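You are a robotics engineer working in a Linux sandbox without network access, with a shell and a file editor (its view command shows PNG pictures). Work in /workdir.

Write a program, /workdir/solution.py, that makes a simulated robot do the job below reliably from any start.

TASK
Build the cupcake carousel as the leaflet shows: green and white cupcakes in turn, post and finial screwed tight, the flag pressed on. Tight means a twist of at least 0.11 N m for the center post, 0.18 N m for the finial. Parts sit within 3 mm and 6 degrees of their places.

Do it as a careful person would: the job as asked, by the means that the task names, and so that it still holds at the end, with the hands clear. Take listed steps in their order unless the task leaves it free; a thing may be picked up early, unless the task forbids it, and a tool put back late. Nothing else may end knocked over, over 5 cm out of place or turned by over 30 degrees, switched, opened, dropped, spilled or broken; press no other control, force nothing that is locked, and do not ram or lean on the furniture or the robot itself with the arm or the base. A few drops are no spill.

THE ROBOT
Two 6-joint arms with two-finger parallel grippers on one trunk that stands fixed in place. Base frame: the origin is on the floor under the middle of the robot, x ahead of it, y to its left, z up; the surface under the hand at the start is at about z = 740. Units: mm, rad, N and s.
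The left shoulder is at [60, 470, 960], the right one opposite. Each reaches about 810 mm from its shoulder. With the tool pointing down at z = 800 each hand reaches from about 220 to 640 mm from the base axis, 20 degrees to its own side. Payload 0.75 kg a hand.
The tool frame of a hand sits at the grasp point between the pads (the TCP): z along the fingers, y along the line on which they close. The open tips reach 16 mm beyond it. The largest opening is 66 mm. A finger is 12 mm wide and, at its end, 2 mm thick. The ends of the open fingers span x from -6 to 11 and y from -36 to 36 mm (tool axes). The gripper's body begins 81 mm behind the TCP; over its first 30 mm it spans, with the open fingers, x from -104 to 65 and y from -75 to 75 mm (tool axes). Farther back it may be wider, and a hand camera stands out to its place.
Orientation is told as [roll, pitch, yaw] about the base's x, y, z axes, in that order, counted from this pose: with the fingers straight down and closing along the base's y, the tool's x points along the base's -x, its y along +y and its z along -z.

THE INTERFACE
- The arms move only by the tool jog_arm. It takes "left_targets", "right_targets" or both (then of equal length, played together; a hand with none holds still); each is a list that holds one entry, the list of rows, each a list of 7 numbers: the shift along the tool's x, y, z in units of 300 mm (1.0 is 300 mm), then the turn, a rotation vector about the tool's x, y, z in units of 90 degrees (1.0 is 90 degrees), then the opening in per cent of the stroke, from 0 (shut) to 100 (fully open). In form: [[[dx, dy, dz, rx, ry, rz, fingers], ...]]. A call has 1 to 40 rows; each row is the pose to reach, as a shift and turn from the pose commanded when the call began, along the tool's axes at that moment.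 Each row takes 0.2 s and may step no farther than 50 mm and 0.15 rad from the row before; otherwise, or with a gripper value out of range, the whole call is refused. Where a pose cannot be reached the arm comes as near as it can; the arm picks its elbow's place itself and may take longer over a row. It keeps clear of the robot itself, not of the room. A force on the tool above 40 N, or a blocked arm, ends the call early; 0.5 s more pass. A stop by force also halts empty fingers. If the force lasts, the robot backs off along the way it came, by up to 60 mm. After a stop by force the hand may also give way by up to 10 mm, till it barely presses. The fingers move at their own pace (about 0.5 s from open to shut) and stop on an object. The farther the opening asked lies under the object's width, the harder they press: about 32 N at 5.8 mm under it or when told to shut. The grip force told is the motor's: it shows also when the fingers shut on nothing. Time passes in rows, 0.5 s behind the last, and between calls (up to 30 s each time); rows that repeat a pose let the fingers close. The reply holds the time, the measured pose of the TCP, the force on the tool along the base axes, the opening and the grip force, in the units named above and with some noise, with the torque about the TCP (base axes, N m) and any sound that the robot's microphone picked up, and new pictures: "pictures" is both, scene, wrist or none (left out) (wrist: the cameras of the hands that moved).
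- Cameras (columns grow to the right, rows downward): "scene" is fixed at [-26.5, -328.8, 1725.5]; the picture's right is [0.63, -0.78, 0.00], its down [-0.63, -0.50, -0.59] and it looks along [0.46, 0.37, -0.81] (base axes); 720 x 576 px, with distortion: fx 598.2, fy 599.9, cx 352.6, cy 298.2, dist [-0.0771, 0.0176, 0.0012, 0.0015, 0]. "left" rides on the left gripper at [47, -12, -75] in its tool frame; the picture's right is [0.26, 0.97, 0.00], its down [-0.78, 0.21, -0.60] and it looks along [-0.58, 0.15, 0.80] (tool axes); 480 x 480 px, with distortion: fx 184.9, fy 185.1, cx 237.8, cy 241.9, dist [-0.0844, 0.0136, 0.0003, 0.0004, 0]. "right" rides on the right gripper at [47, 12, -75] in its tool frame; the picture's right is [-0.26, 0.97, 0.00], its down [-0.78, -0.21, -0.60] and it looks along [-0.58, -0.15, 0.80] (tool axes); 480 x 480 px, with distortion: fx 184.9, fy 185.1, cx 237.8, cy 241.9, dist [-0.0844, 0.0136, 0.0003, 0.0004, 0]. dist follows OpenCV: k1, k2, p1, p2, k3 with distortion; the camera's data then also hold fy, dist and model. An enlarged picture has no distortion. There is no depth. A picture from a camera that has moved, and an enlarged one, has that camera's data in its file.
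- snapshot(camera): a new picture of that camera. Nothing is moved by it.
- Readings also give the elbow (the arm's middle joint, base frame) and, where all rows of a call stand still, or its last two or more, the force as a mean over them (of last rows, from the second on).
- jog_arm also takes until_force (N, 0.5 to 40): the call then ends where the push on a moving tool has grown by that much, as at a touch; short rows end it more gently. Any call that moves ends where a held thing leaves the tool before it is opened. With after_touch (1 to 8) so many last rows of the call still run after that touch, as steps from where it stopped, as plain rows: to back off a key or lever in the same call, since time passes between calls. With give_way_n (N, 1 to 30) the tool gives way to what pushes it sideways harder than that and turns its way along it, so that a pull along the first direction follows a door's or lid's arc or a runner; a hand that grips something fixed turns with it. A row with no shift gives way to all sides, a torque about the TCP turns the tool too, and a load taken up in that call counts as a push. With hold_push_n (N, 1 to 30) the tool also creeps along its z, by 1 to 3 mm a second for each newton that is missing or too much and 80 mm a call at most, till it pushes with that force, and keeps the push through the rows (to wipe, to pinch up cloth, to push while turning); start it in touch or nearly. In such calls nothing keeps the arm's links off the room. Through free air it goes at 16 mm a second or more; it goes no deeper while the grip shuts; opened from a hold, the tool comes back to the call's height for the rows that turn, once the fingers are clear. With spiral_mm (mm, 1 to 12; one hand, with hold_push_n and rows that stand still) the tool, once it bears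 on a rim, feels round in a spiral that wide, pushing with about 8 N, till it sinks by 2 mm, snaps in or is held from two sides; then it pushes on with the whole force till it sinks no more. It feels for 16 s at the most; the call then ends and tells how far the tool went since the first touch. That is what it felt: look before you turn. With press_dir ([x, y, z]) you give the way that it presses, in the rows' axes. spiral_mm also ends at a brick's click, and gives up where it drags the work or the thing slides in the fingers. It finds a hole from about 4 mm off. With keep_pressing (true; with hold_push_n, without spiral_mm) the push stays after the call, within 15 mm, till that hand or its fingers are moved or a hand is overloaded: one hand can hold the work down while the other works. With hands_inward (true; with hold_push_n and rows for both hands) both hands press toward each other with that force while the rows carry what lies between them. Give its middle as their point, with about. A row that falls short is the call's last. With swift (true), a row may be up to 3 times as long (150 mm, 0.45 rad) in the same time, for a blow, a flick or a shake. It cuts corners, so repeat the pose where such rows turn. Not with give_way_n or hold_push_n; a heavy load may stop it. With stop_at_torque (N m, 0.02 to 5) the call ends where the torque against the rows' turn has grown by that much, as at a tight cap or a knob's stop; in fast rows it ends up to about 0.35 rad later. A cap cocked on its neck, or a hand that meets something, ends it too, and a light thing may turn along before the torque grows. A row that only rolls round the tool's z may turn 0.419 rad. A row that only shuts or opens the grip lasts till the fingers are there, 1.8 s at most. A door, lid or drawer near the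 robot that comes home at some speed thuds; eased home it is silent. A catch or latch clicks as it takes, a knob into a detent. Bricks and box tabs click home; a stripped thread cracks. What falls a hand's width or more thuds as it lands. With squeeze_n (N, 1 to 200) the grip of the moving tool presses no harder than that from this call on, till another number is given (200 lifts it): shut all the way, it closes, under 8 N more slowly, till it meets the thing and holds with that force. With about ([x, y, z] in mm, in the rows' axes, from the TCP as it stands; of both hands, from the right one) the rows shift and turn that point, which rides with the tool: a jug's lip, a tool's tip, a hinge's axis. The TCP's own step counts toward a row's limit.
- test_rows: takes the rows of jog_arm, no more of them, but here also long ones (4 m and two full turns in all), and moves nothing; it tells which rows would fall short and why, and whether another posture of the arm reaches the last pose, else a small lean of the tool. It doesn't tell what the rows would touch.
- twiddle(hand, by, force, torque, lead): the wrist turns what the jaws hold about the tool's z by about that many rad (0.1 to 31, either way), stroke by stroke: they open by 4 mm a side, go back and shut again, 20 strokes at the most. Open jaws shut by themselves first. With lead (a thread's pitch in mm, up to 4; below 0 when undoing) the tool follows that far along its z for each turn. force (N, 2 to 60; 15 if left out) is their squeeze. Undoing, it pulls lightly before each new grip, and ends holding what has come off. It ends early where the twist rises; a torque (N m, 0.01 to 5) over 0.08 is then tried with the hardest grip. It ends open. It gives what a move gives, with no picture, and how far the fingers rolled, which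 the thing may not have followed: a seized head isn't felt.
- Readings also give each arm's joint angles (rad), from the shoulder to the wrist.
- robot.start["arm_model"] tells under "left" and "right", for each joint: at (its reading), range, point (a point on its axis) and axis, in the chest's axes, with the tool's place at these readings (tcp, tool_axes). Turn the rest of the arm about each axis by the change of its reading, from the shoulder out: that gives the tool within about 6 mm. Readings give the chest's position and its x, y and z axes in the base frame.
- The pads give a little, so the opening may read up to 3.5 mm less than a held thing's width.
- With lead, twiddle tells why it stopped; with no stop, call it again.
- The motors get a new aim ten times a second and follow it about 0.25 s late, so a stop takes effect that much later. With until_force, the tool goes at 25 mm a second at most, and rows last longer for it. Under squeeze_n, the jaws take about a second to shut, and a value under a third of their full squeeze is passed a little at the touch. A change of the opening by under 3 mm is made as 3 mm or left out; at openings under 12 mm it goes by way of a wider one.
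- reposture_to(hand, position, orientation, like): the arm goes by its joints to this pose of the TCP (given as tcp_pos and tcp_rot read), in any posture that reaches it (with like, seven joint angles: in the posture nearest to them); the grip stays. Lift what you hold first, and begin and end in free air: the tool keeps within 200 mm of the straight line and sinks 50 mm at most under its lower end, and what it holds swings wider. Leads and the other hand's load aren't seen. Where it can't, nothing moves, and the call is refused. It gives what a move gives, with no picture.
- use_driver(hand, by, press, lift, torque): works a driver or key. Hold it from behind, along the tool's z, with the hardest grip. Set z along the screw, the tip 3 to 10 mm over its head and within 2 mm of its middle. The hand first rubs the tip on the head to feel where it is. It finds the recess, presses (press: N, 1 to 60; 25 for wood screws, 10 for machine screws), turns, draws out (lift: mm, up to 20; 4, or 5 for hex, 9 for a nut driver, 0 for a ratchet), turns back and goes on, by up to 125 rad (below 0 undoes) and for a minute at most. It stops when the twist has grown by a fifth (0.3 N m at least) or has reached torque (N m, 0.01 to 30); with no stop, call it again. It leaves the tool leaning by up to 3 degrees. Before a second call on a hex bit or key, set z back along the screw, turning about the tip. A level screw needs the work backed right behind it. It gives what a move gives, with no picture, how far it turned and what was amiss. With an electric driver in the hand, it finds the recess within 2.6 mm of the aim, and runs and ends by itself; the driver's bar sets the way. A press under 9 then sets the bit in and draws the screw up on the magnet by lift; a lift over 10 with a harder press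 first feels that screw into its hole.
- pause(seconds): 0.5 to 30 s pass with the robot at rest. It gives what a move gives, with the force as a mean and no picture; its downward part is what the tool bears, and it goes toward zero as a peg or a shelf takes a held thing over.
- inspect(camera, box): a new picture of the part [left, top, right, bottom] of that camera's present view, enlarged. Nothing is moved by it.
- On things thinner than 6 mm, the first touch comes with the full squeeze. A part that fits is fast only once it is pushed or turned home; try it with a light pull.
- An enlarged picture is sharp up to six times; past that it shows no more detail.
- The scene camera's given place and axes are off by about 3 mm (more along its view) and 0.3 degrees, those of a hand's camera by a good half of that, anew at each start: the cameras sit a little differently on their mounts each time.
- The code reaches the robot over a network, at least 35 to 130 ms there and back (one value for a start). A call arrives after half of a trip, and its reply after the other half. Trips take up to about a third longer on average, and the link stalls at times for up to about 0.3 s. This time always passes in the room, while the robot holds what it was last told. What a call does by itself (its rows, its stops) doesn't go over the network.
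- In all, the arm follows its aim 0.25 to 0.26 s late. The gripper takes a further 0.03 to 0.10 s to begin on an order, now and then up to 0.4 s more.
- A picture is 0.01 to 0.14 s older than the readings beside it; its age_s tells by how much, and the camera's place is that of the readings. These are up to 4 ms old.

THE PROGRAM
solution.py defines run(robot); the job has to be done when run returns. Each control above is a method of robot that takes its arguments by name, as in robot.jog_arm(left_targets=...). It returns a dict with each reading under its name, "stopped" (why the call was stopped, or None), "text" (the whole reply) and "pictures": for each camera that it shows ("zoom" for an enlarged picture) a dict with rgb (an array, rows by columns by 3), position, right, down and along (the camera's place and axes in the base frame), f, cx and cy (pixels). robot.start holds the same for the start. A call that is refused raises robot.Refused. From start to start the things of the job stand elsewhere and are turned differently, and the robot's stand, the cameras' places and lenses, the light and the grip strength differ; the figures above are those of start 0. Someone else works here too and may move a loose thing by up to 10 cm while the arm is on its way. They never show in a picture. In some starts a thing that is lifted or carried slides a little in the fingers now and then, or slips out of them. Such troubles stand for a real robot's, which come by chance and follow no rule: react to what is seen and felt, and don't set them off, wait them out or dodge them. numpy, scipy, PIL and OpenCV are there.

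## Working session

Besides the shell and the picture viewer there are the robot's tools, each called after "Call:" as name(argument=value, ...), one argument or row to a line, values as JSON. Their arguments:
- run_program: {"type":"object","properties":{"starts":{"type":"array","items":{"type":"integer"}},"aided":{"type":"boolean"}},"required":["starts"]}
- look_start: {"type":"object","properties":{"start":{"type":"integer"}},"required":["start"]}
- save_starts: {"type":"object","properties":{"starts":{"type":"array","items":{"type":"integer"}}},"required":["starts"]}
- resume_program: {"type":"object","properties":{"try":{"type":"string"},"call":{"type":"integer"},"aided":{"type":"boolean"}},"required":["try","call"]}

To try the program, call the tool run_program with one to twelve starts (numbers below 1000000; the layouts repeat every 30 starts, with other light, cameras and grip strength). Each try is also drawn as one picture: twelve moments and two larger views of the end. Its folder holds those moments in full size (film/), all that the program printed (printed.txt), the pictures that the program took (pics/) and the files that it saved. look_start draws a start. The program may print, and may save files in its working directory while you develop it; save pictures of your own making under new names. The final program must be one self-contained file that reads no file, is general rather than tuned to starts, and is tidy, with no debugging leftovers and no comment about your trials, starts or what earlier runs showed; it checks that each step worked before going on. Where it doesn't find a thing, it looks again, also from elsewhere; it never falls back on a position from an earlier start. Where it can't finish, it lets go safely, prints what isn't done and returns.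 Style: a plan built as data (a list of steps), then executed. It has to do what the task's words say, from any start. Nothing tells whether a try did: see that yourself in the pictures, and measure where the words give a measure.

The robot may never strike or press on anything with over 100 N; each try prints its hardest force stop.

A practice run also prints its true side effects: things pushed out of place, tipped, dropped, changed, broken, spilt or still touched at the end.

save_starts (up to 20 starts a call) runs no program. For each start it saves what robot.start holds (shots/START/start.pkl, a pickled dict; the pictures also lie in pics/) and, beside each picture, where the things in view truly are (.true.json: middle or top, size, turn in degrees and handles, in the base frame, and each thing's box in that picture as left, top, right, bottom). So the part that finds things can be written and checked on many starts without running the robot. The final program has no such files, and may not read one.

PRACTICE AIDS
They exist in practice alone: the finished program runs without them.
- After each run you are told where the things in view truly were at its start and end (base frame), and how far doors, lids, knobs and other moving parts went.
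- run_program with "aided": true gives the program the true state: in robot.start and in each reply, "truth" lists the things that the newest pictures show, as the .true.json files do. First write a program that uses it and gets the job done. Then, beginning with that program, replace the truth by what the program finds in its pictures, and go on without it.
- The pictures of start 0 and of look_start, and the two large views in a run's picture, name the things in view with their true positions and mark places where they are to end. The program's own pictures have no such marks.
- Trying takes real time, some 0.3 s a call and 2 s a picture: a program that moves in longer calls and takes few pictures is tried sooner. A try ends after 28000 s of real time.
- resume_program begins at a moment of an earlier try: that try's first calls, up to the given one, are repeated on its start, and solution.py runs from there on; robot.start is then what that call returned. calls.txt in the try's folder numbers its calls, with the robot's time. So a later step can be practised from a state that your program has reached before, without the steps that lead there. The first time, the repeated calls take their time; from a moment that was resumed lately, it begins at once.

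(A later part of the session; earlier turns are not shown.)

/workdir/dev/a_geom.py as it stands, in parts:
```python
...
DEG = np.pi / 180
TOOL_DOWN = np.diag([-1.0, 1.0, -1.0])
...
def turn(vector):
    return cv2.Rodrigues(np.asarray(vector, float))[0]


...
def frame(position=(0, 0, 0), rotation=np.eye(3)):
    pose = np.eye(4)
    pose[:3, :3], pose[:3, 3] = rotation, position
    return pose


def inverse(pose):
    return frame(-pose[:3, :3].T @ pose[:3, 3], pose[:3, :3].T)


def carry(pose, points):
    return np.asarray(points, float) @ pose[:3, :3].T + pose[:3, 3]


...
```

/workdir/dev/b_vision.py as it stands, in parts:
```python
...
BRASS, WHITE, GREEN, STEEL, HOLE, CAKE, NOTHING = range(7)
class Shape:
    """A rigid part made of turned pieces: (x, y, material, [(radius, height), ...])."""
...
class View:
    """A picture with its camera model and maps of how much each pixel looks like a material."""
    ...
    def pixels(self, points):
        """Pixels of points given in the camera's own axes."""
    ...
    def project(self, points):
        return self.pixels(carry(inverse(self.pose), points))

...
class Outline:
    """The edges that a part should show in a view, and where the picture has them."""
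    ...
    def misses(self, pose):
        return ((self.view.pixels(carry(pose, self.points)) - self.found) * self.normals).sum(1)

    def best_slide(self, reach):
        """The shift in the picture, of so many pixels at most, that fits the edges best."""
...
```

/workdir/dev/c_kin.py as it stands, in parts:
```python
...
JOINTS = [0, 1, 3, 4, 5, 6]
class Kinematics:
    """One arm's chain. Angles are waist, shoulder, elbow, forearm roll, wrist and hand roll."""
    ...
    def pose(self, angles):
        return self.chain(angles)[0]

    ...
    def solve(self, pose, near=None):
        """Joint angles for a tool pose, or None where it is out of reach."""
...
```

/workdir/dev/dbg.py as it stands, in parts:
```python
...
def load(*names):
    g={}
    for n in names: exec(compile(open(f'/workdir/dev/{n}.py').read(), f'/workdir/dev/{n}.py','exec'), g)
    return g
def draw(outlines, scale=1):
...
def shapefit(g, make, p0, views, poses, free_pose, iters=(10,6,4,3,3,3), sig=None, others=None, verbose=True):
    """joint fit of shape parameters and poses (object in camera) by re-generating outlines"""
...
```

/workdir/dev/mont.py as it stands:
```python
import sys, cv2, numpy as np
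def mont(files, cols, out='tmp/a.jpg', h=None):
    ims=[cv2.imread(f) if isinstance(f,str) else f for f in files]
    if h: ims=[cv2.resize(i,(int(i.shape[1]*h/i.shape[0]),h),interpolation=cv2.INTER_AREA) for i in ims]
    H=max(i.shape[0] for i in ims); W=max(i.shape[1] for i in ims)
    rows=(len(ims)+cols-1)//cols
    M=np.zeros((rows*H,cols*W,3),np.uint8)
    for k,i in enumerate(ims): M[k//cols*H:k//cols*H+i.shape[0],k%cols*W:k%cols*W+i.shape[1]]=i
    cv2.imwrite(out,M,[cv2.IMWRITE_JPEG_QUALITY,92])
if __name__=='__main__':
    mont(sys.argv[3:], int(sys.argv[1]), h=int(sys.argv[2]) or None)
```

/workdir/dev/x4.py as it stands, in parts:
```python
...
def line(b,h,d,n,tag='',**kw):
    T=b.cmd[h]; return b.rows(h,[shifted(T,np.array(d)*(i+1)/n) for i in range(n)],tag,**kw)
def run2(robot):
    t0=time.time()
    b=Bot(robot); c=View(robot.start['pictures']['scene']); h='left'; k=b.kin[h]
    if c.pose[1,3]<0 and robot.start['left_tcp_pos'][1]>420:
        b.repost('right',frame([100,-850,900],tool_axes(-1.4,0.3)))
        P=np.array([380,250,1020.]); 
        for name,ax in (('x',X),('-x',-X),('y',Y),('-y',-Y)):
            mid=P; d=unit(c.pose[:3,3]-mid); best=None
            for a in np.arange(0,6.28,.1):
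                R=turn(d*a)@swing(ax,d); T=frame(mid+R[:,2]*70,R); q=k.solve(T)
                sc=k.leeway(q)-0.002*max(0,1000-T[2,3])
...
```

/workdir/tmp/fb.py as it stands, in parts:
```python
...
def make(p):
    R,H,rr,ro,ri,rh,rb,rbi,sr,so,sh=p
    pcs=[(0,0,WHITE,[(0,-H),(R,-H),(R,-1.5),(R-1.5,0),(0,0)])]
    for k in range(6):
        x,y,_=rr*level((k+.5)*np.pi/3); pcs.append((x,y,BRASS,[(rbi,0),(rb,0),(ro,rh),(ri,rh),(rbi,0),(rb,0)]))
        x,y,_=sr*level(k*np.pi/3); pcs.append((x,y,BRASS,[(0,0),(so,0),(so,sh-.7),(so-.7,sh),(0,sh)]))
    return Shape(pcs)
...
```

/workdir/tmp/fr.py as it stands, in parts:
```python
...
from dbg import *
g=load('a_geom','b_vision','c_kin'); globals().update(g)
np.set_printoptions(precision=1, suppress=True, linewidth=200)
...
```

Call:
run_program(
  starts=[0,8],
  aided=true,
)

```text
start 0: the program ran to its end; ended at 18 s after 16 calls; force stops 0; side effects: none; picture: runs/008_start0/film.png
truly, at the start (base frame, mm): mirror drum middle [402.0, -385.0, 800.0], turned -19.0 degrees; mini cupcake middle [293.0, 491.0, 766.0], turned -105.0 degrees; mini cupcake middle [458.0, 324.0, 766.0], turned -32.0 degrees; mini cupcake middle [473.0, 415.0, 766.0], turned -27.0 degrees; mini cupcake middle [321.0, 328.0, 766.0], turned -22.0 degrees; mini cupcake middle [397.0, 608.0, 766.0], turned 66.0 degrees; mini cupcake middle [640.0, 635.0, 766.0], turned 119.0 degrees; twisted pole middle [572.0, 512.0, 810.0], turned -84.0 degrees; twisted pole middle [577.0, 472.0, 810.0], turned -84.0 degrees; twisted pole middle [581.0, 432.0, 810.0], turned -84.0 degrees; twisted pole middle [585.0, 392.0, 810.0], turned -84.0 degrees; twisted pole middle [590.0, 353.0, 810.0], turned -84.0 degrees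; twisted pole middle [594.0, 313.0, 810.0], turned -84.0 degrees; striped canopy middle [571.0, -174.0, 774.0], turned 178.0 degrees; center post middle [284.0, -45.0, 842.0], turned -75.0 degrees; finial middle [291.0, 9.0, 754.0], turned 171.0 degrees
truly, at the end (base frame, mm): mirror drum middle [402.0, -385.0, 800.0], turned -19.0 degrees; mini cupcake middle [293.0, 491.0, 766.0], turned -105.0 degrees; mini cupcake middle [458.0, 324.0, 766.0], turned -32.0 degrees; mini cupcake middle [473.0, 415.0, 766.0], turned -27.0 degrees; mini cupcake middle [321.0, 328.0, 766.0], turned -22.0 degrees; mini cupcake middle [397.0, 608.0, 766.0], turned 66.0 degrees; mini cupcake middle [640.0, 635.0, 766.0], turned 119.0 degrees; twisted pole middle [572.0, 512.0, 810.0], turned -84.0 degrees; twisted pole middle [577.0, 472.0, 810.0], turned -84.0 degrees; twisted pole middle [581.0, 432.0, 810.0], turned -84.0 degrees; twisted pole middle [585.0, 392.0, 810.0], turned -84.0 degrees; twisted pole middle [590.0, 353.0, 810.0], turned -84.0 degrees; twisted pole middle [594.0, 313.0, 810.0], turned -84.0 degrees; striped canopy middle [571.0, -174.0, 774.0], turned 178.0 degrees; center post middle [284.0, -45.0, 842.0], turned -75.0 degrees; finial middle [291.0, 9.0, 754.0], turned 171.0 degrees
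y it found no way there; nothing moved
t 20.48378610610962 17.8

start 8: the program ran to its end; ended at 38 s after 29 calls; force stops 0; side effects: none; picture: runs/008_start8/film.png
truly, at the start (base frame, mm): mirror drum middle [345.0, -446.0, 800.0], turned 106.0 degrees; mini cupcake middle [535.0, 276.0, 766.0], turned 123.0 degrees; mini cupcake middle [398.0, 422.0, 766.0], turned -18.0 degrees; mini cupcake middle [509.0, 468.0, 766.0], turned -39.0 degrees; mini cupcake middle [380.0, 281.0, 766.0], turned -145.0 degrees; mini cupcake middle [596.0, 365.0, 766.0], turned 90.0 degrees; mini cupcake middle [455.0, 341.0, 766.0], turned 109.0 degrees; twisted pole middle [673.0, 346.0, 810.0], turned -91.0 degrees; twisted pole middle [672.0, 306.0, 810.0], turned -91.0 degrees; twisted pole middle [672.0, 266.0, 810.0], turned -91.0 degrees; twisted pole middle [671.0, 227.0, 810.0], turned -91.0 degrees; twisted pole middle [671.0, 187.0, 810.0], turned -91.0 degrees; twisted pole middle [670.0, 147.0, 810.0], turned -91.0 degrees; striped canopy middle [598.0, -270.0, 774.0], turned 83.0 degrees; center post middle [364.0, -181.0, 842.0], turned -72.0 degrees; finial middle [293.0, -204.0, 754.0], turned 59.0 degrees
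truly, at the end (base frame, mm): mirror drum middle [345.0, -446.0, 800.0], turned 106.0 degrees; mini cupcake middle [535.0, 276.0, 766.0], turned 123.0 degrees; mini cupcake middle [398.0, 422.0, 766.0], turned -18.0 degrees; mini cupcake middle [380.0, 281.0, 766.0], turned -145.0 degrees; mini cupcake middle [596.0, 365.0, 766.0], turned 90.0 degrees; mini cupcake middle [455.0, 341.0, 766.0], turned 109.0 degrees; twisted pole middle [673.0, 346.0, 810.0], turned -91.0 degrees; twisted pole middle [672.0, 306.0, 810.0], turned -91.0 degrees; twisted pole middle [672.0, 266.0, 810.0], turned -91.0 degrees; twisted pole middle [671.0, 227.0, 810.0], turned -91.0 degrees; twisted pole middle [671.0, 187.0, 810.0], turned -91.0 degrees; twisted pole middle [670.0, 147.0, 810.0], turned -91.0 degrees; striped canopy middle [598.0, -270.0, 774.0], turned 83.0 degrees; center post middle [364.0, -181.0, 842.0], turned -72.0 degrees; finial middle [293.0, -204.0, 754.0], turned 59.0 degrees; pennant flag middle [423.0, -312.0, 780.0], turned 18.0 degrees
[('mirror drum', [345.0, -446.0, 800.0], [41.0, 39.0, 120.0]), ('striped canopy', [598.0, -270.0, 774.0], [230.0, 230.0, 68.0]), ('center post', [364.0, -181.0, 842.0], [20.0, 20.0, 183.0]), ('finial', [293.0, -204.0, 754.0], [28.0, 28.0, 37.0]), ('pennant flag', [423.0, -312.0, 780.0], [44.0, 13.0, 60.0])]
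time_s: 11.5
left_tcp_pos: [440.9, 191.3, 759.3]
left_tcp_rot: [-0.009, -0.339, -1.221]
left_wrist_force: [1.3, -0.3, 2.1]
left_ft_torque: [-0.06, -0.02, -0.02]
left_finger_gap: 0.0
left_finger_force: 23.1
left_joint angles: [0.541, 0.609, 0.0, 1.808, 0.459, 0.508, -1.063]
left_elbow: [248.9, 357.1, 1171.8]
right_tcp_pos: [100.6, -844.1, 893.2]
right_tcp_rot: [0.006, -0.278, -1.398]
right_wrist_force: [0.8, -1.1, -0.4]
right_ft_torque: [0.05, 0.04, 0.01]
right_finger_gap: 66.1
right_finger_force: 0.1
right_joint angles: [-1.477, 0.052, 0.0, 2.124, 0.04, 0.689, -0.106]
right_elbow: [67.2, -545.2, 1256.0]
left joints allow a turn about the tool's z of: [1.92, -4.014]
chest position: [-0.0, -0.
[440.9, 191.3, 759.3] [0.9, -1.9, 1.9]
[440.9, 191.3, 759.3] [0.0, -0.7, 6.0]
[441.0, 191.3, 759.2] [-4.2, 2.8, 9.3]
[441.1, 191.3, 759.2] [-7.1, 5.0, 16.4]
[437.2, 193.9, 764.9] [2.7, -1.9, -2.8]
[439.0, 193.1, 766.8] [-1.4, 1.5, -1.3] None
[441.2, 187.5, 770.6] [-2.6, 2.0, -0.3] None
[445.5, 180.6, 773.1] [-3.8, 3.1, 1.0] None
[446.6, 174.1, 774.0] [-3.3, 3.5, 1.6] None
[448.9, 169.1, 773.5] [-3.6, 3.4, 0.6] None
[450.1, 164.8, 771.7] [-4.3, 4.6, 2.1] None
[451.1, 164.7, 768.8] [-6.5, 8.3, 1.0] None
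[452.7, 165.0, 765.3] [-8.4, 11.8, 2.4] None
[457.9, 162.8, 765.7] [-8.9, 12.7, 1.7] None
[463.0, 159.8, 765.4] [-8.7, 13.4, 1.9] None
[('mirror drum', [345.0, -446.0, 800.0], 106.0), ('striped canopy', [598.0, -270.0, 774.0], 83.0), ('center post', [364.0, -181.0, 842.0], -72.0), ('finial', [293.0, -204.0, 754.0], 59.0), ('pennant flag', [423.0, -312.0, 780.0], 18.0)]
[{'name': 'pennant flag', 'centre': [423.0, -312.0, 780.0], 'size': [44.0, 13.0, 60.0], 'yaw': 18.0, 'tilt': 0, 'foot_top_z': [750.0, 810.0]}]
t 40.21057415008545 37.5
```

```bash
cd /workdir && cat > tmp/g.py <<'E'
import sys; sys.path.insert(0,'dev')
from dbg import *
g=load('a_geom','b_vision','c_kin'); globals().update(g)
L=pickle.load(open('runs/008_start8/log.pkl','rb'))
mont([e['rep']['pictures']['zoom']['rgb'][...,::-1] for e in L if e['name']=='inspect'],2,'tmp/b.jpg')
L=pickle.load(open('runs/008_start0/log.pkl','rb'))
ims=[]
for e in L:
    if e['name']!='inspect': continue
    v=View(e['rep']['pictures']['zoom']); l=e['last']
    T=frame(l['left_tcp_pos'], Rotation.from_euler('xyz', l['left_tcp_rot']).as_matrix() @ TOOL_DOWN)
    im=np.clip(e['rep']['pictures']['zoom']['rgb'][...,::-1]*2.0,0,255).astype(np.uint8).copy()
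    A=Y if 'x' in e['tag'] else X
    for a in range(-100,101,25):
        p=v.project(carry(T,[A*a+Z*25,A*a-Z*225])).astype(int); cv2.line(im,tuple(p[0]),tuple(p[1]),(0,255,255) if a else (0,0,255),1); cv2.putText(im,str(a),tuple(p[0]),0,.4,(0,255,255))
    for z in range(-225,26,25):
        p=v.project(carry(T,[A*-100+Z*z,A*100+Z*z])).astype(int); cv2.line(im,tuple(p[0]),tuple(p[1]),(255,255,0) if z else (0,0,255),1); cv2.putText(im,str(z),tuple(p[0]),0,.4,(255,255,0))
    cv2.putText(im,e['tag']+' %.0f'%l['left_finger_gap'],(5,25),0,0.9,(0,0,255),2); ims.append(im)
mont(ims,3)
E
python3 tmp/g.py
```

```text
(no output)
```

View /workdir/tmp/a.jpg

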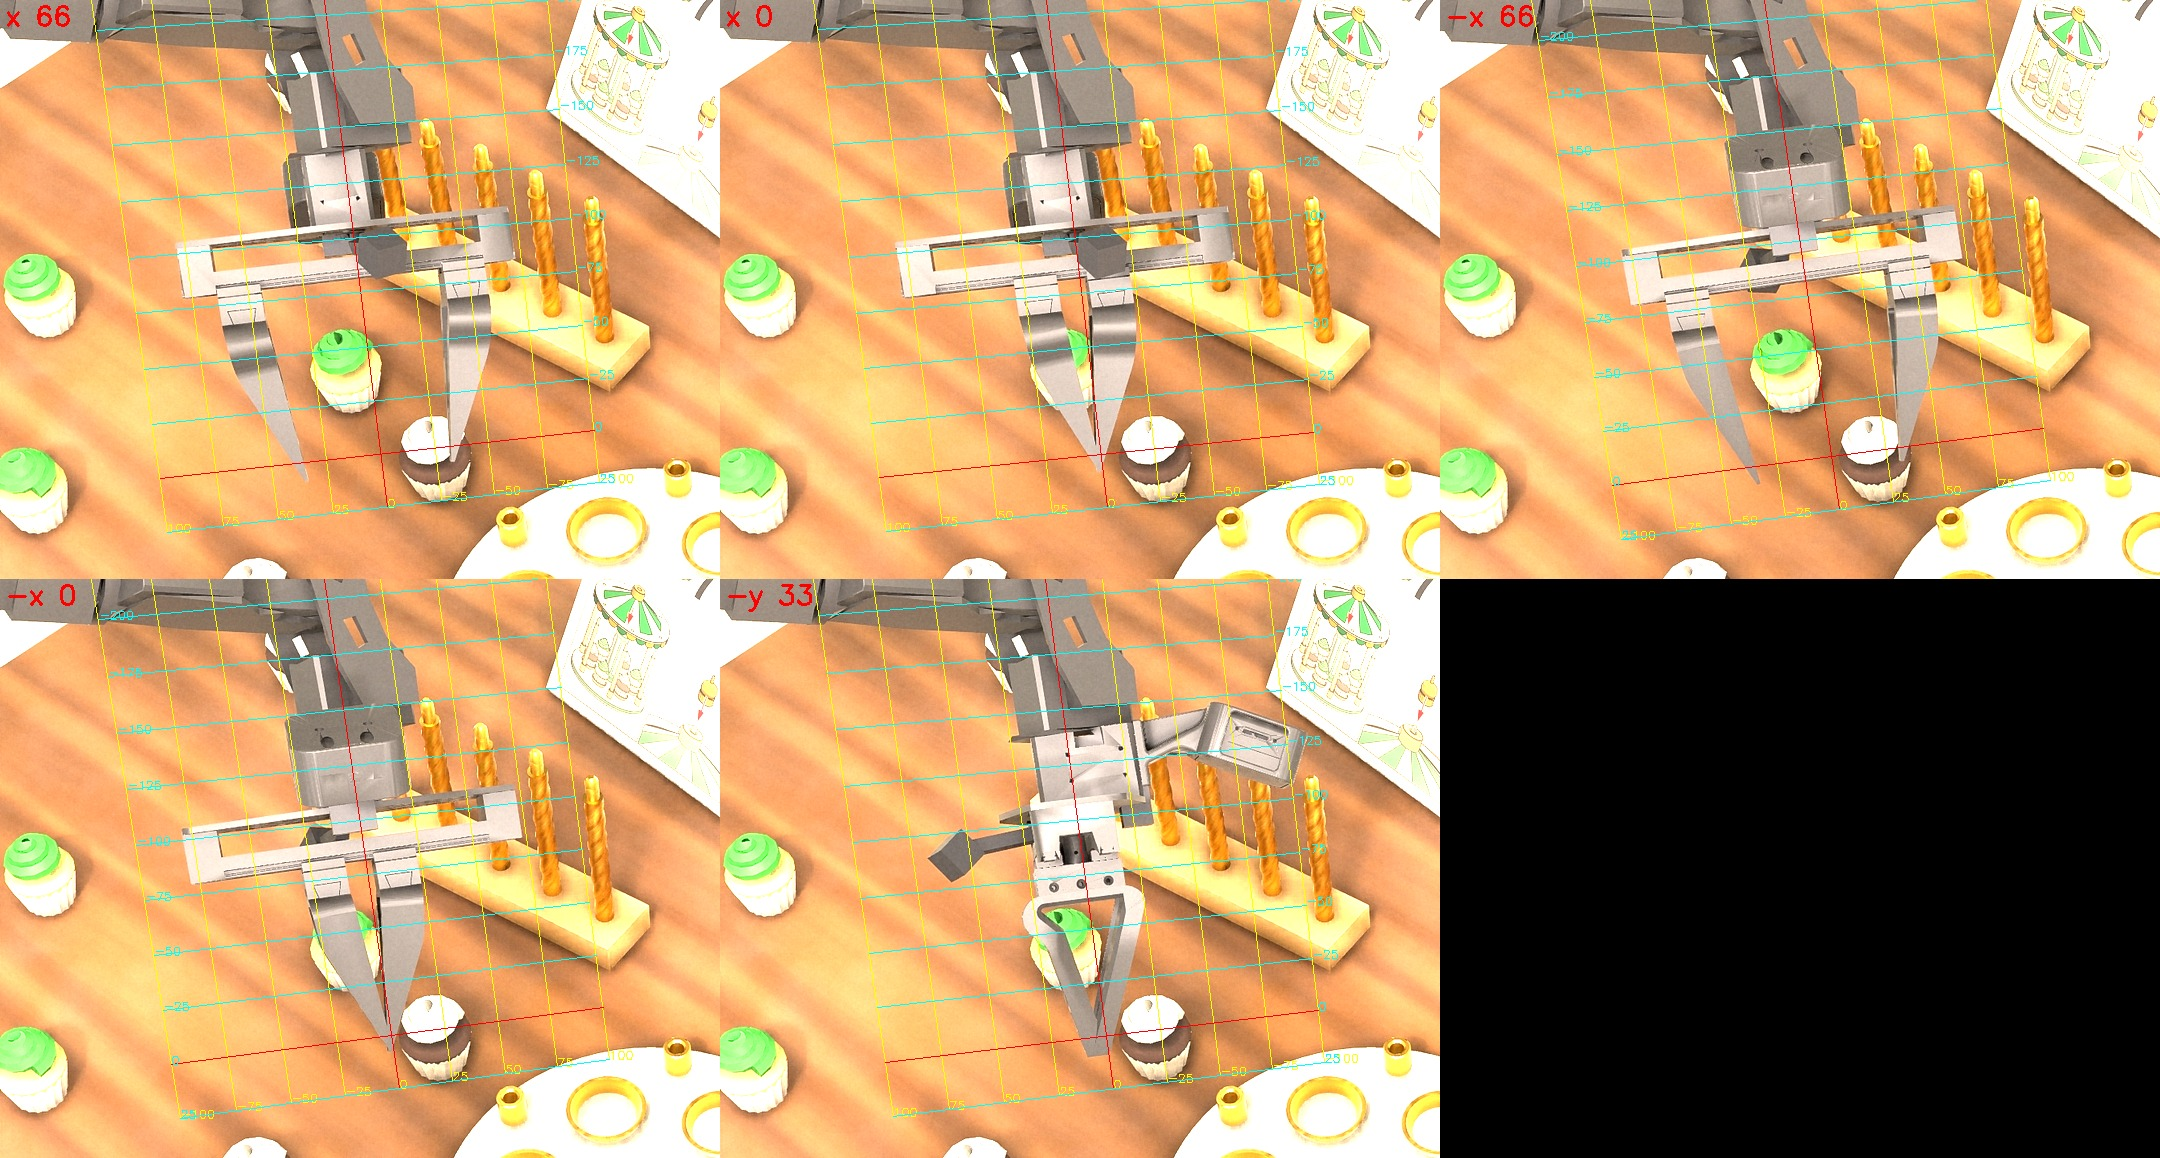

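View /workdir/tmp/b.jpg

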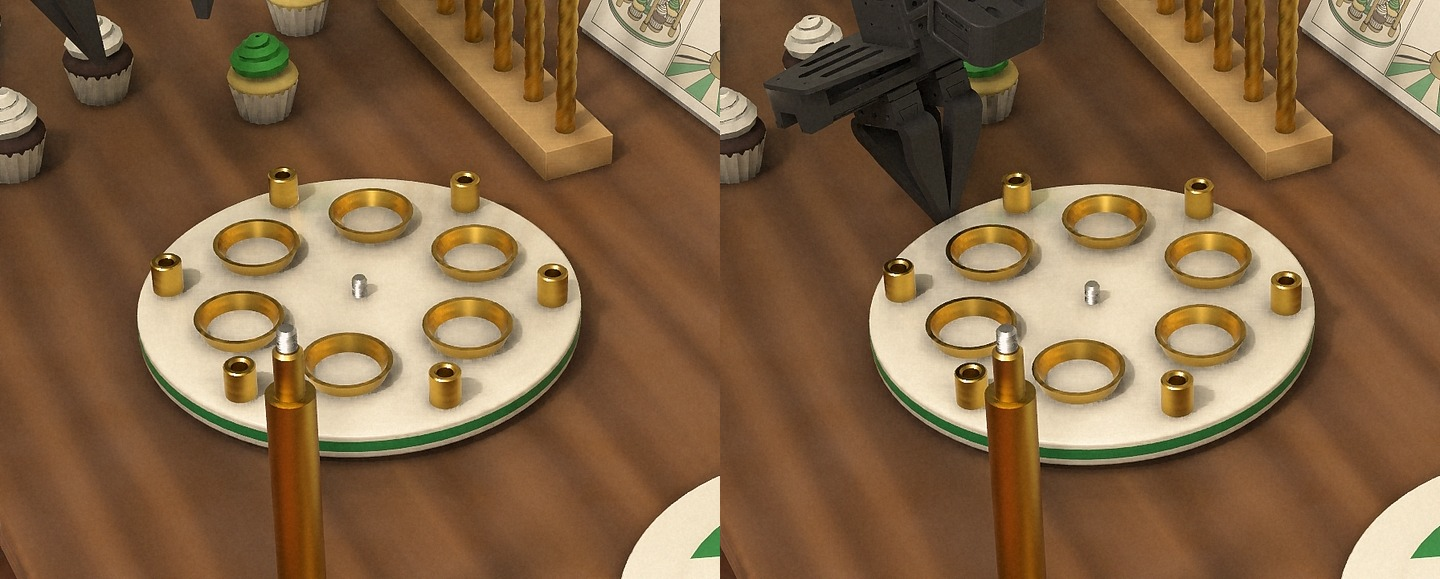

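```bash
cd /workdir
cat > tmp/g.py <<'E'
import sys; sys.path.insert(0,'dev')
from dbg import *
g=load('a_geom','b_vision','c_kin'); globals().update(g)
np.set_printoptions(precision=1)
for s in (8,):
  L=pickle.load(open(f'runs/007_start{s}/log.pkl','rb')); k=Kinematics(L[0]['rep'],'left')
  q0=None
  for e in L:
    if e['tag'] in('ramp',):
        l=e['last']; T=frame(l['left_tcp_pos'], Rotation.from_euler('xyz', l['left_tcp_rot']).as_matrix() @ TOOL_DOWN)
        q=np.array(l['left_joint angles'])[JOINTS]; qc=k.solve(e['cmd']['left'],q)
        if q0 is None: q0=qc
        print((qc-q0)[[0,3]]*1e3,(q-q0)*1e3,(q-qc)*1e3, T[:3,3]-e['cmd']['left'][:3,3])
print(L[-1]['rep']['text'])
E
python3 tmp/g.py
```

```text
[0. 0.] [ 2.2 14.2  5.5 -5.1 10.1  4.3] [ 2.2 14.2  5.5 -5.1 10.1  4.3] [ -1.7   1.4 -11. ]
[1.5 3. ] [ 2.2 14.2  5.5  3.9 10.1  4.3] [ 0.7 12.7  4.   0.9  7.1  1.3] [-1.1  0.9 -9.3]
[3. 6.] [ 2.2 14.2  5.5  3.9 10.1  4.3] [-0.8 11.2  2.5 -2.1  4.1 -1.7] [ 0.3  1.2 -7.9]
[4.5 9. ] [ 2.2 16.2  6.5  3.9 13.1  4.3] [-2.3 11.7  2.  -5.1  4.1 -4.7] [ 0.8  2.2 -7.6]
[ 6. 12.] [ 2.2 17.2  6.5 13.9 13.1  6.3] [-3.8 11.2  0.5  1.9  1.1 -5.7] [ 1.   1.4 -6.7]
[ 7.5 15. ] [ 3.2 17.2 10.5 15.9 13.1  6.3] [-4.3  9.7  3.   0.9 -1.9 -8.7] [ 1.6  1.9 -6.8]
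[ 9. 18.] [ 5.2 17.2 18.5 17.9 13.1 11.3] [-3.8  8.2  9.5 -0.1 -4.9 -6.7] [ 0.8  2.4 -8.3]
[10.5 21. ] [ 5.2 19.2 18.5 17.9 17.1 11.3] [-5.3  8.7  8.  -3.1 -3.9 -9.7] [ 1.5  3.1 -7.5]
[12. 24.] [ 7.2 21.2 20.5 20.9 22.1 17.3] [-4.8  9.2  8.5 -3.1 -1.9 -6.7] [ 1.2  3.5 -7.8]
[13.5 27. ] [ 9.2 23.2 20.5 20.9 26.1 20.3] [-4.3  9.7  7.  -6.1 -0.9 -6.7] [ 1.9  3.3 -7.9]
[15. 30.] [14.2 23.2 24.5 20.9 26.1 31.3] [-0.8  8.2  9.5 -9.1 -3.9  1.3] [ 0.5  2.3 -7.7]
[16.5 33. ] [14.2 24.2 24.5 34.9 34.1 32.3] [-2.3  7.7  8.   1.9  1.1 -0.7] [-0.6  2.  -7.7]
[18. 36.] [14.2 24.2 27.5 34.9 33.1 32.3] [-3.8  6.2  9.5 -1.1 -2.9 -3.7] [ 0.6  2.7 -7.6]
[19.5 39. ] [14.2 26.2 29.5 34.9 36.1 32.3] [-5.3  6.7 10.  -4.1 -2.9 -6.7] [ 1.2  3.2 -6.9]
[21. 42.] [16.2 31.2 29.5 38.9 47.1 36.3] [-4.8 10.2  8.5 -3.1  5.1 -5.7] [ 0.6  4.6 -9. ]
[22.5 45. ] [17.2 31.2 31.5 38.9 43.1 38.3] [-5.3  8.7  9.  -6.1 -1.9 -6.7] [ 1.5  3.7 -8.1]
[24. 48.] [19.2 31.2 32.5 48.9 43.1 39.3] [-4.8  7.2  8.5  0.9 -4.9 -8.7] [ 0.9  2.6 -7.4]
[25.5 51. ] [21.2 31.2 38.5 50.9 43.1 43.3] [-4.3  5.7 13.  -0.1 -7.9 -7.7] [ 0.6  2.7 -7.5]
[27. 54.] [21.2 37.2 38.5 54.9 54.1 43.3] [ -5.8  10.2  11.5   0.9   0.1 -10.7] [ 0.1  3.9 -9.4]
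[28.5 57. ] [24.2 37.2 39.5 54.9 59.1 58.3] [-4.3  8.7 11.  -2.1  2.1  1.3] [-0.5  3.9 -9. ]
[27. 54.] [24.2 37.2 39.5 55.9 52.1 53.3] [-2.8 10.2 12.5  1.9 -1.9 -0.7] [ -1.6   2.6 -10.4]
[25.5 51. ] [24.2 37.2 39.5 52.9 52.1 52.3] [-1.3 11.7 14.   1.9  1.1  1.3] [ -2.8   2.8 -12.1]
[24. 48.] [24.2 37.2 39.5 41.9 50.1 52.3] [ 0.2 13.2 15.5 -6.1  2.1  4.3] [ -2.8   3.2 -13.6]
[22.5 45. ] [24.2 38.2 39.5 41.9 48.1 52.3] [ 1.7 15.7 17.  -3.1  3.1  7.3] [ -4.    2.5 -14.8]
[21. 42.] [24.2 38.2 34.5 43.9 48.1 41.3] [ 3.2 17.2 13.5  1.9  6.1 -0.7] [ -5.    1.2 -15.1]
[19.5 39. ] [24.2 38.2 34.5 43.9 40.1 39.3] [ 4.7 18.7 15.   4.9  1.1  0.3] [ -5.1  -0.3 -16. ]
[18. 36.] [23.2 38.2 31.5 33.9 38.1 38.3] [ 5.2 20.2 13.5 -2.1  2.1  2.3] [ -4.1   0.1 -15.9]
[16.5 33. ] [23.2 38.2 29.5 33.9 38.1 36.3] [ 6.7 21.7 13.   0.9  5.1  3.3] [ -5.3  -0.1 -17.3]
[15. 30.] [21.2 38.2 29.5 33.9 34.1 32.3] [ 6.2 23.2 14.5  3.9  4.1  2.3] [ -5.8   0.1 -18.3]
[13.5 27. ] [16.2 38.2 27.5 33.9 34.1 25.3] [ 2.7 24.7 14.   6.9  7.1 -1.7] [ -5.2   0.9 -19.2]
[12. 24.] [16.2 37.2 27.5 31.9 26.1 22.3] [ 4.2 25.2 15.5  7.9  2.1 -1.7] [ -4.7   0.2 -20. ]
[10.5 21. ] [16.2 37.2 20.5 20.9 31.1 22.3] [ 5.7 26.7 10.  -0.1 10.1  1.3] [ -4.9   0.9 -19.8]
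[ 9. 18.] [14.2 37.2 20.5 20.9 24.1 18.3] [ 5.2 28.2 11.5  2.9  6.1  0.3] [ -4.6  -0.2 -20.5]
[ 7.5 15. ] [10.2 37.2 20.5 20.9 12.1 13.3] [ 2.7 29.7 13.   5.9 -2.9 -1.7] [ -3.2  -0.9 -21. ]
[ 6. 12.] [10.2 37.2 17.5 10.9 20.1 13.3] [ 4.2 31.2 11.5 -1.1  8.1  1.3] [ -4.2   0.7 -21.9]
[4.5 9. ] [10.2 35.2 17.5  8.9 17.1 13.3] [ 5.7 30.7 13.  -0.1  8.1  4.3] [ -4.8   0.  -22.9]
[3. 6.] [ 9.2 35.2 15.5  6.9 15.1 10.3] [ 6.2 32.2 12.5  0.9  9.1  4.3] [ -5.4  -0.  -23.8]
[1.5 3. ] [ 9.2 35.2 15.5  3.9  6.1  6.3] [ 7.7 33.7 14.   0.9  3.1  3.3] [ -4.7  -0.9 -24.2]
[0. 0.] [ 5.2 35.2 13.5  3.9  6.1  3.3] [ 5.2 35.2 13.5  3.9  6.1  3.3] [ -4.7  -0.4 -24.9]
[-1.5 -3. ] [ 5.2 33.2 12.5 -0.1 -1.9  1.3] [ 6.7 34.7 14.   2.9  1.1  4.3] [ -4.   -1.2 -24.7]
[-3. -6.] [ 2.2 33.2 10.5 -0.1 -1.9 -3.7] [ 5.2 36.2 13.5  5.9  4.1  2.3] [ -4.2  -0.9 -26. ]
[-4.5 -9. ] [ 0.2 28.2 10.5 -3.1 -8.9 -9.7] [ 4.7 32.7 15.   5.9  0.1 -0.7] [ -3.6  -1.1 -23.7]
[ -6. -12.] [ -1.8  26.2  10.5 -12.1  -7.9  -9.7] [ 4.2 32.2 16.5 -0.1  4.1  2.3] [ -4.3   0.2 -25. ]
[ -7.5 -15. ] [ -4.8  26.2  -1.5 -12.1  -3.9 -16.7] [ 2.7 33.7  6.   2.9 11.1 -1.7] [ -2.7  -0.4 -22.2]
[ -9. -18.] [ -6.8  26.2  -3.5 -12.1  -7.9 -23.7] [ 2.2 35.2  5.5  5.9 10.1 -5.7] [ -2.5  -0.4 -22.8]
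[-10.5 -21. ] [ -6.8  24.2  -3.5 -12.1 -10.9 -24.7] [ 3.7 34.7  7.   8.9 10.1 -3.7] [ -3.3  -1.3 -23.7]
[-12. -24.] [ -8.8  24.2  -5.5 -21.1 -10.9 -24.7] [ 3.2 36.2  6.5  2.9 13.1 -0.7] [ -3.6  -0.8 -24.8]
[-13.5 -27. ] [ -8.8  24.2  -5.5 -28.1 -20.9 -26.7] [ 4.7 37.7  8.  -1.1  6.1  0.3] [ -2.8  -1.6 -24.9]
[-15. -30.] [ -8.8  23.2  -7.5 -28.1 -20.9 -28.7] [ 6.2 38.2  7.5  1.9  9.1  1.3] [ -4.   -2.1 -26.1]
time_s: 97.4
left_tcp_pos: [479.2, 82.1, 989.6]
left_tcp_rot: [0.04, -0.495, -0.836]
left_wrist_force: [-0.6, 0.3, -2.1]
left_mean force: [-0.21, -0.57, -2.03]
left_ft_torque: [-0.08, -0.03, 0.06]
left_finger_gap: 66.1
left_finger_force: 0.0
left_joint angles: [0.745, 0.428, 0.0, 1.286, 0.003, 0.929, -0.084]
left_elbow: [191.0, 349.1, 1207.9]
right_tcp_pos: [199.4, -699.1, 1045.0]
right_tcp_rot: [0.0, 0.019, -0.901]
right_wrist_force: [-0.4, -0.2, 0.4]
right_mean force: [0.0, -0.38, 0.02]
right_ft_torque: [0.03, 0.02, 0.02]
right_finger_gap: 66.1
right_finger_force: 0.0
right_joint angles: [-1.023, -0.284, 0.0, 1.923, -0.002, 1.524, -0.124]
right_elbow: [46.1, -446.9, 1265.0]
left joints allow a turn about the tool's z of: [2.967, -3.142]
chest position: [-0.0, -0.1, 959.9]
chest axes: [[1.0, 0.0, 0.0], [0.0, 1.0, 0.0], [0.0, 0.0, 1.0]]
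```

```bash
cd /workdir && cat > tmp/sf.py <<'E'
import sys; sys.path.insert(0,'dev')
from dbg import *
g=load('a_geom','b_vision','c_kin','d_parts'); globals().update(g)
logs={s:pickle.load(open(f'runs/007_start{s}/log.pkl','rb')) for s in (8,12,6)}
def truth(s):
    for e in logs[s]:
        if e['name']=='snapshot': return e['rep']['truth']
def zoomv(s,tag,i=0):
    return View([e for e in logs[s] if e['name']=='inspect' and e['tag']==tag][i]['rep']['pictures']['zoom'])
def start(v,sh,P,reach=60):
    P=inverse(v.pose)@P
    for r in (reach,12):
        sl=Outline(v,sh,P).best_slide(r); P=frame([*(sl/v.focal*P[2,3]),0])@P
    return P
def foot(s,name,i=0):
    t=[t for t in truth(s) if t['name']==name][i]
    return frame([*t['centre'][:2],t['foot_top_z'][0]],turn(Z*t['yaw']*DEG))
def crop(o,m=25,scale=2):
    im=draw([o],scale); a=np.maximum(o.pixels.min(0)-m,0).astype(int)*scale; b=(o.pixels.max(0)+m).astype(int)*scale
    return im[a[1]:b[1],a[0]:b[0]]
ims=[]
def go(name,make,p0,items,free=(20,20,1,.003,.003,.003),sig=None):
    vs=[v for v,P in items]; Ps=[start(v,make(np.array(p0,float)),P) for v,P in items]
    p,Ps,outs=shapefit(g,make,p0,vs,Ps,np.array(free),verbose=False,sig=sig,iters=(12,8,6,4,3,3,3))
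    print(name,p,['%.2f'%np.median(np.abs(o.misses(P))[o.weight>.3]) for o,P in zip(outs,Ps)],[ (v.pose@P)[:3,3]-P0[:3,3] for (v,P0),P in zip(items,Ps)])
    ims.extend(crop(o) for o in outs); return p
if __name__=='__main__':
    post=lambda p: Shape([(0,0,BRASS,[(0,0),(p[0],0),(p[0],p[1]),(p[2],p[1]),(p[2],p[3]),(0,p[3])]),(0,0,STEEL,[(0,p[3]),(p[4],p[3]),(p[4],p[5]-.8),(p[4]-.8,p[5]),(0,p[5])])])
    go('post',post,[10,152,6,174,4,183],[(zoomv(s,t),foot(s,'center post')) for s,t in((12,'center post'),(6,'center post'),(6,'finial'))],free=(4,4,1,.003,.003,.003))
    drum=lambda p: Shape([(0,0,GREEN,[(0,0),(p[0],0),(p[0],p[1]),(p[2],p[1]+2),(p[2],118-p[3]),(p[0],120-p[3]),(p[0],120),(0,120)])])
    go('drum',drum,[20,6,18,8],[(zoomv(s,'mirror drum'),foot(s,'mirror drum')) for s in (12,6)],free=(4,4,1,.003,.003,.003))
    pole=lambda p: Shape([(0,0,BRASS,[(0,16),(p[0],16),(p[0],p[1]),(p[2],p[1]),(p[2],p[3]-4),(p[2]*.75,p[3]-1.3),(p[2]*.3,p[3]),(0,p[3])])])
    go('pole',pole,[5.7,116,4,132],[(zoomv(s,'twisted pole',1),foot(s,'twisted pole',1)) for s in (12,8)],free=(4,4,1,.003,.003,.003))
    can=lambda p: Shape([(0,0,WHITE,[(0,p[0]-3),(p[1],p[0]-3),(p[1],p[0]),(0,p[0])]),(0,0,BRASS,[(0,p[3]),(p[2],p[3]),(p[2],68),(0,68)])])
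    go('canopy',can,[18,115,16,52],[(zoomv(s,'striped canopy'),foot(s,'striped canopy')) for s in (12,6,8)],free=(4,4,1,.003,.003,.003),sig=[5,1,2,4])
    mont(ims,5,h=700)
E
timeout 300 python3 tmp/sf.py
```

```text
post [  9.86 153.08   5.92 175.34   3.98 183.67] ['0.22', '0.23', '0.24'] [array([-3.17,  7.27, -1.03]), array([ 1.75,  2.9 , -0.59]), array([1.48, 4.72, 2.25])]
drum [20.94  7.64 16.95  7.37] ['0.29', '0.26'] [array([-2.65,  4.52, -0.7 ]), array([2.62, 1.89, 0.38])]
pole [  5.61 114.1    3.56 131.23] ['0.49', '0.60'] [array([-2.16, -1.08,  6.89]), array([-9.17, 20.25,  6.11])]
canopy [ 15.1  115.52  17.78  50.05] ['0.12', '0.19', '0.08'] [array([-1.75,  4.83, -1.66]), array([3.12, 3.83, 1.09]), array([-1.42, -0.48, -6.08])]
```

View /workdir/tmp/a.jpg

```text
read_image /workdir/tmp/a.jpg failed: ret.returncode=1, ret.stderr=b'convert: the picture is 4775x1400 pixels; each side may be at most 4096\n'
```

```bash
cd /workdir && cat > dev/mont.py <<'E'
import sys, cv2, numpy as np
def mont(files, cols=None, out='tmp/a.jpg', h=None, width=1900):
    ims=[cv2.imread(f) if isinstance(f,str) else f for f in files]
    if h: ims=[cv2.resize(i,(max(int(i.shape[1]*h/i.shape[0]),1),h),interpolation=cv2.INTER_AREA) for i in ims]
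    rows=[[]]
    for i in ims:
        if rows[-1] and (len(rows[-1])==cols if cols else sum(j.shape[1] for j in rows[-1])+i.shape[1]>width): rows.append([])
        rows[-1].append(i)
    W=max(sum(j.shape[1] for j in r) for r in rows); H=[max(j.shape[0] for j in r) for r in rows]
    M=np.zeros((sum(H),W,3),np.uint8); y=0
    for r,hh in zip(rows,H):
        x=0
        for i in r: M[y:y+i.shape[0],x:x+i.shape[1]]=i; x+=i.shape[1]
        y+=hh
    s=min(1,2000/max(M.shape[:2]))
    if s<1: M=cv2.resize(M,None,fx=s,fy=s,interpolation=cv2.INTER_AREA)
    cv2.imwrite(out,M,[cv2.IMWRITE_JPEG_QUALITY,92])
if __name__=='__main__':
    mont(sys.argv[3:], int(sys.argv[1]) or None, h=int(sys.argv[2]) or None)
E
sed -i 's/mont(ims,5,h=700)/mont(ims,None,h=600)/' tmp/sf.py; timeout 300 python3 tmp/sf.py >/dev/null
```

```text
(no output)
```

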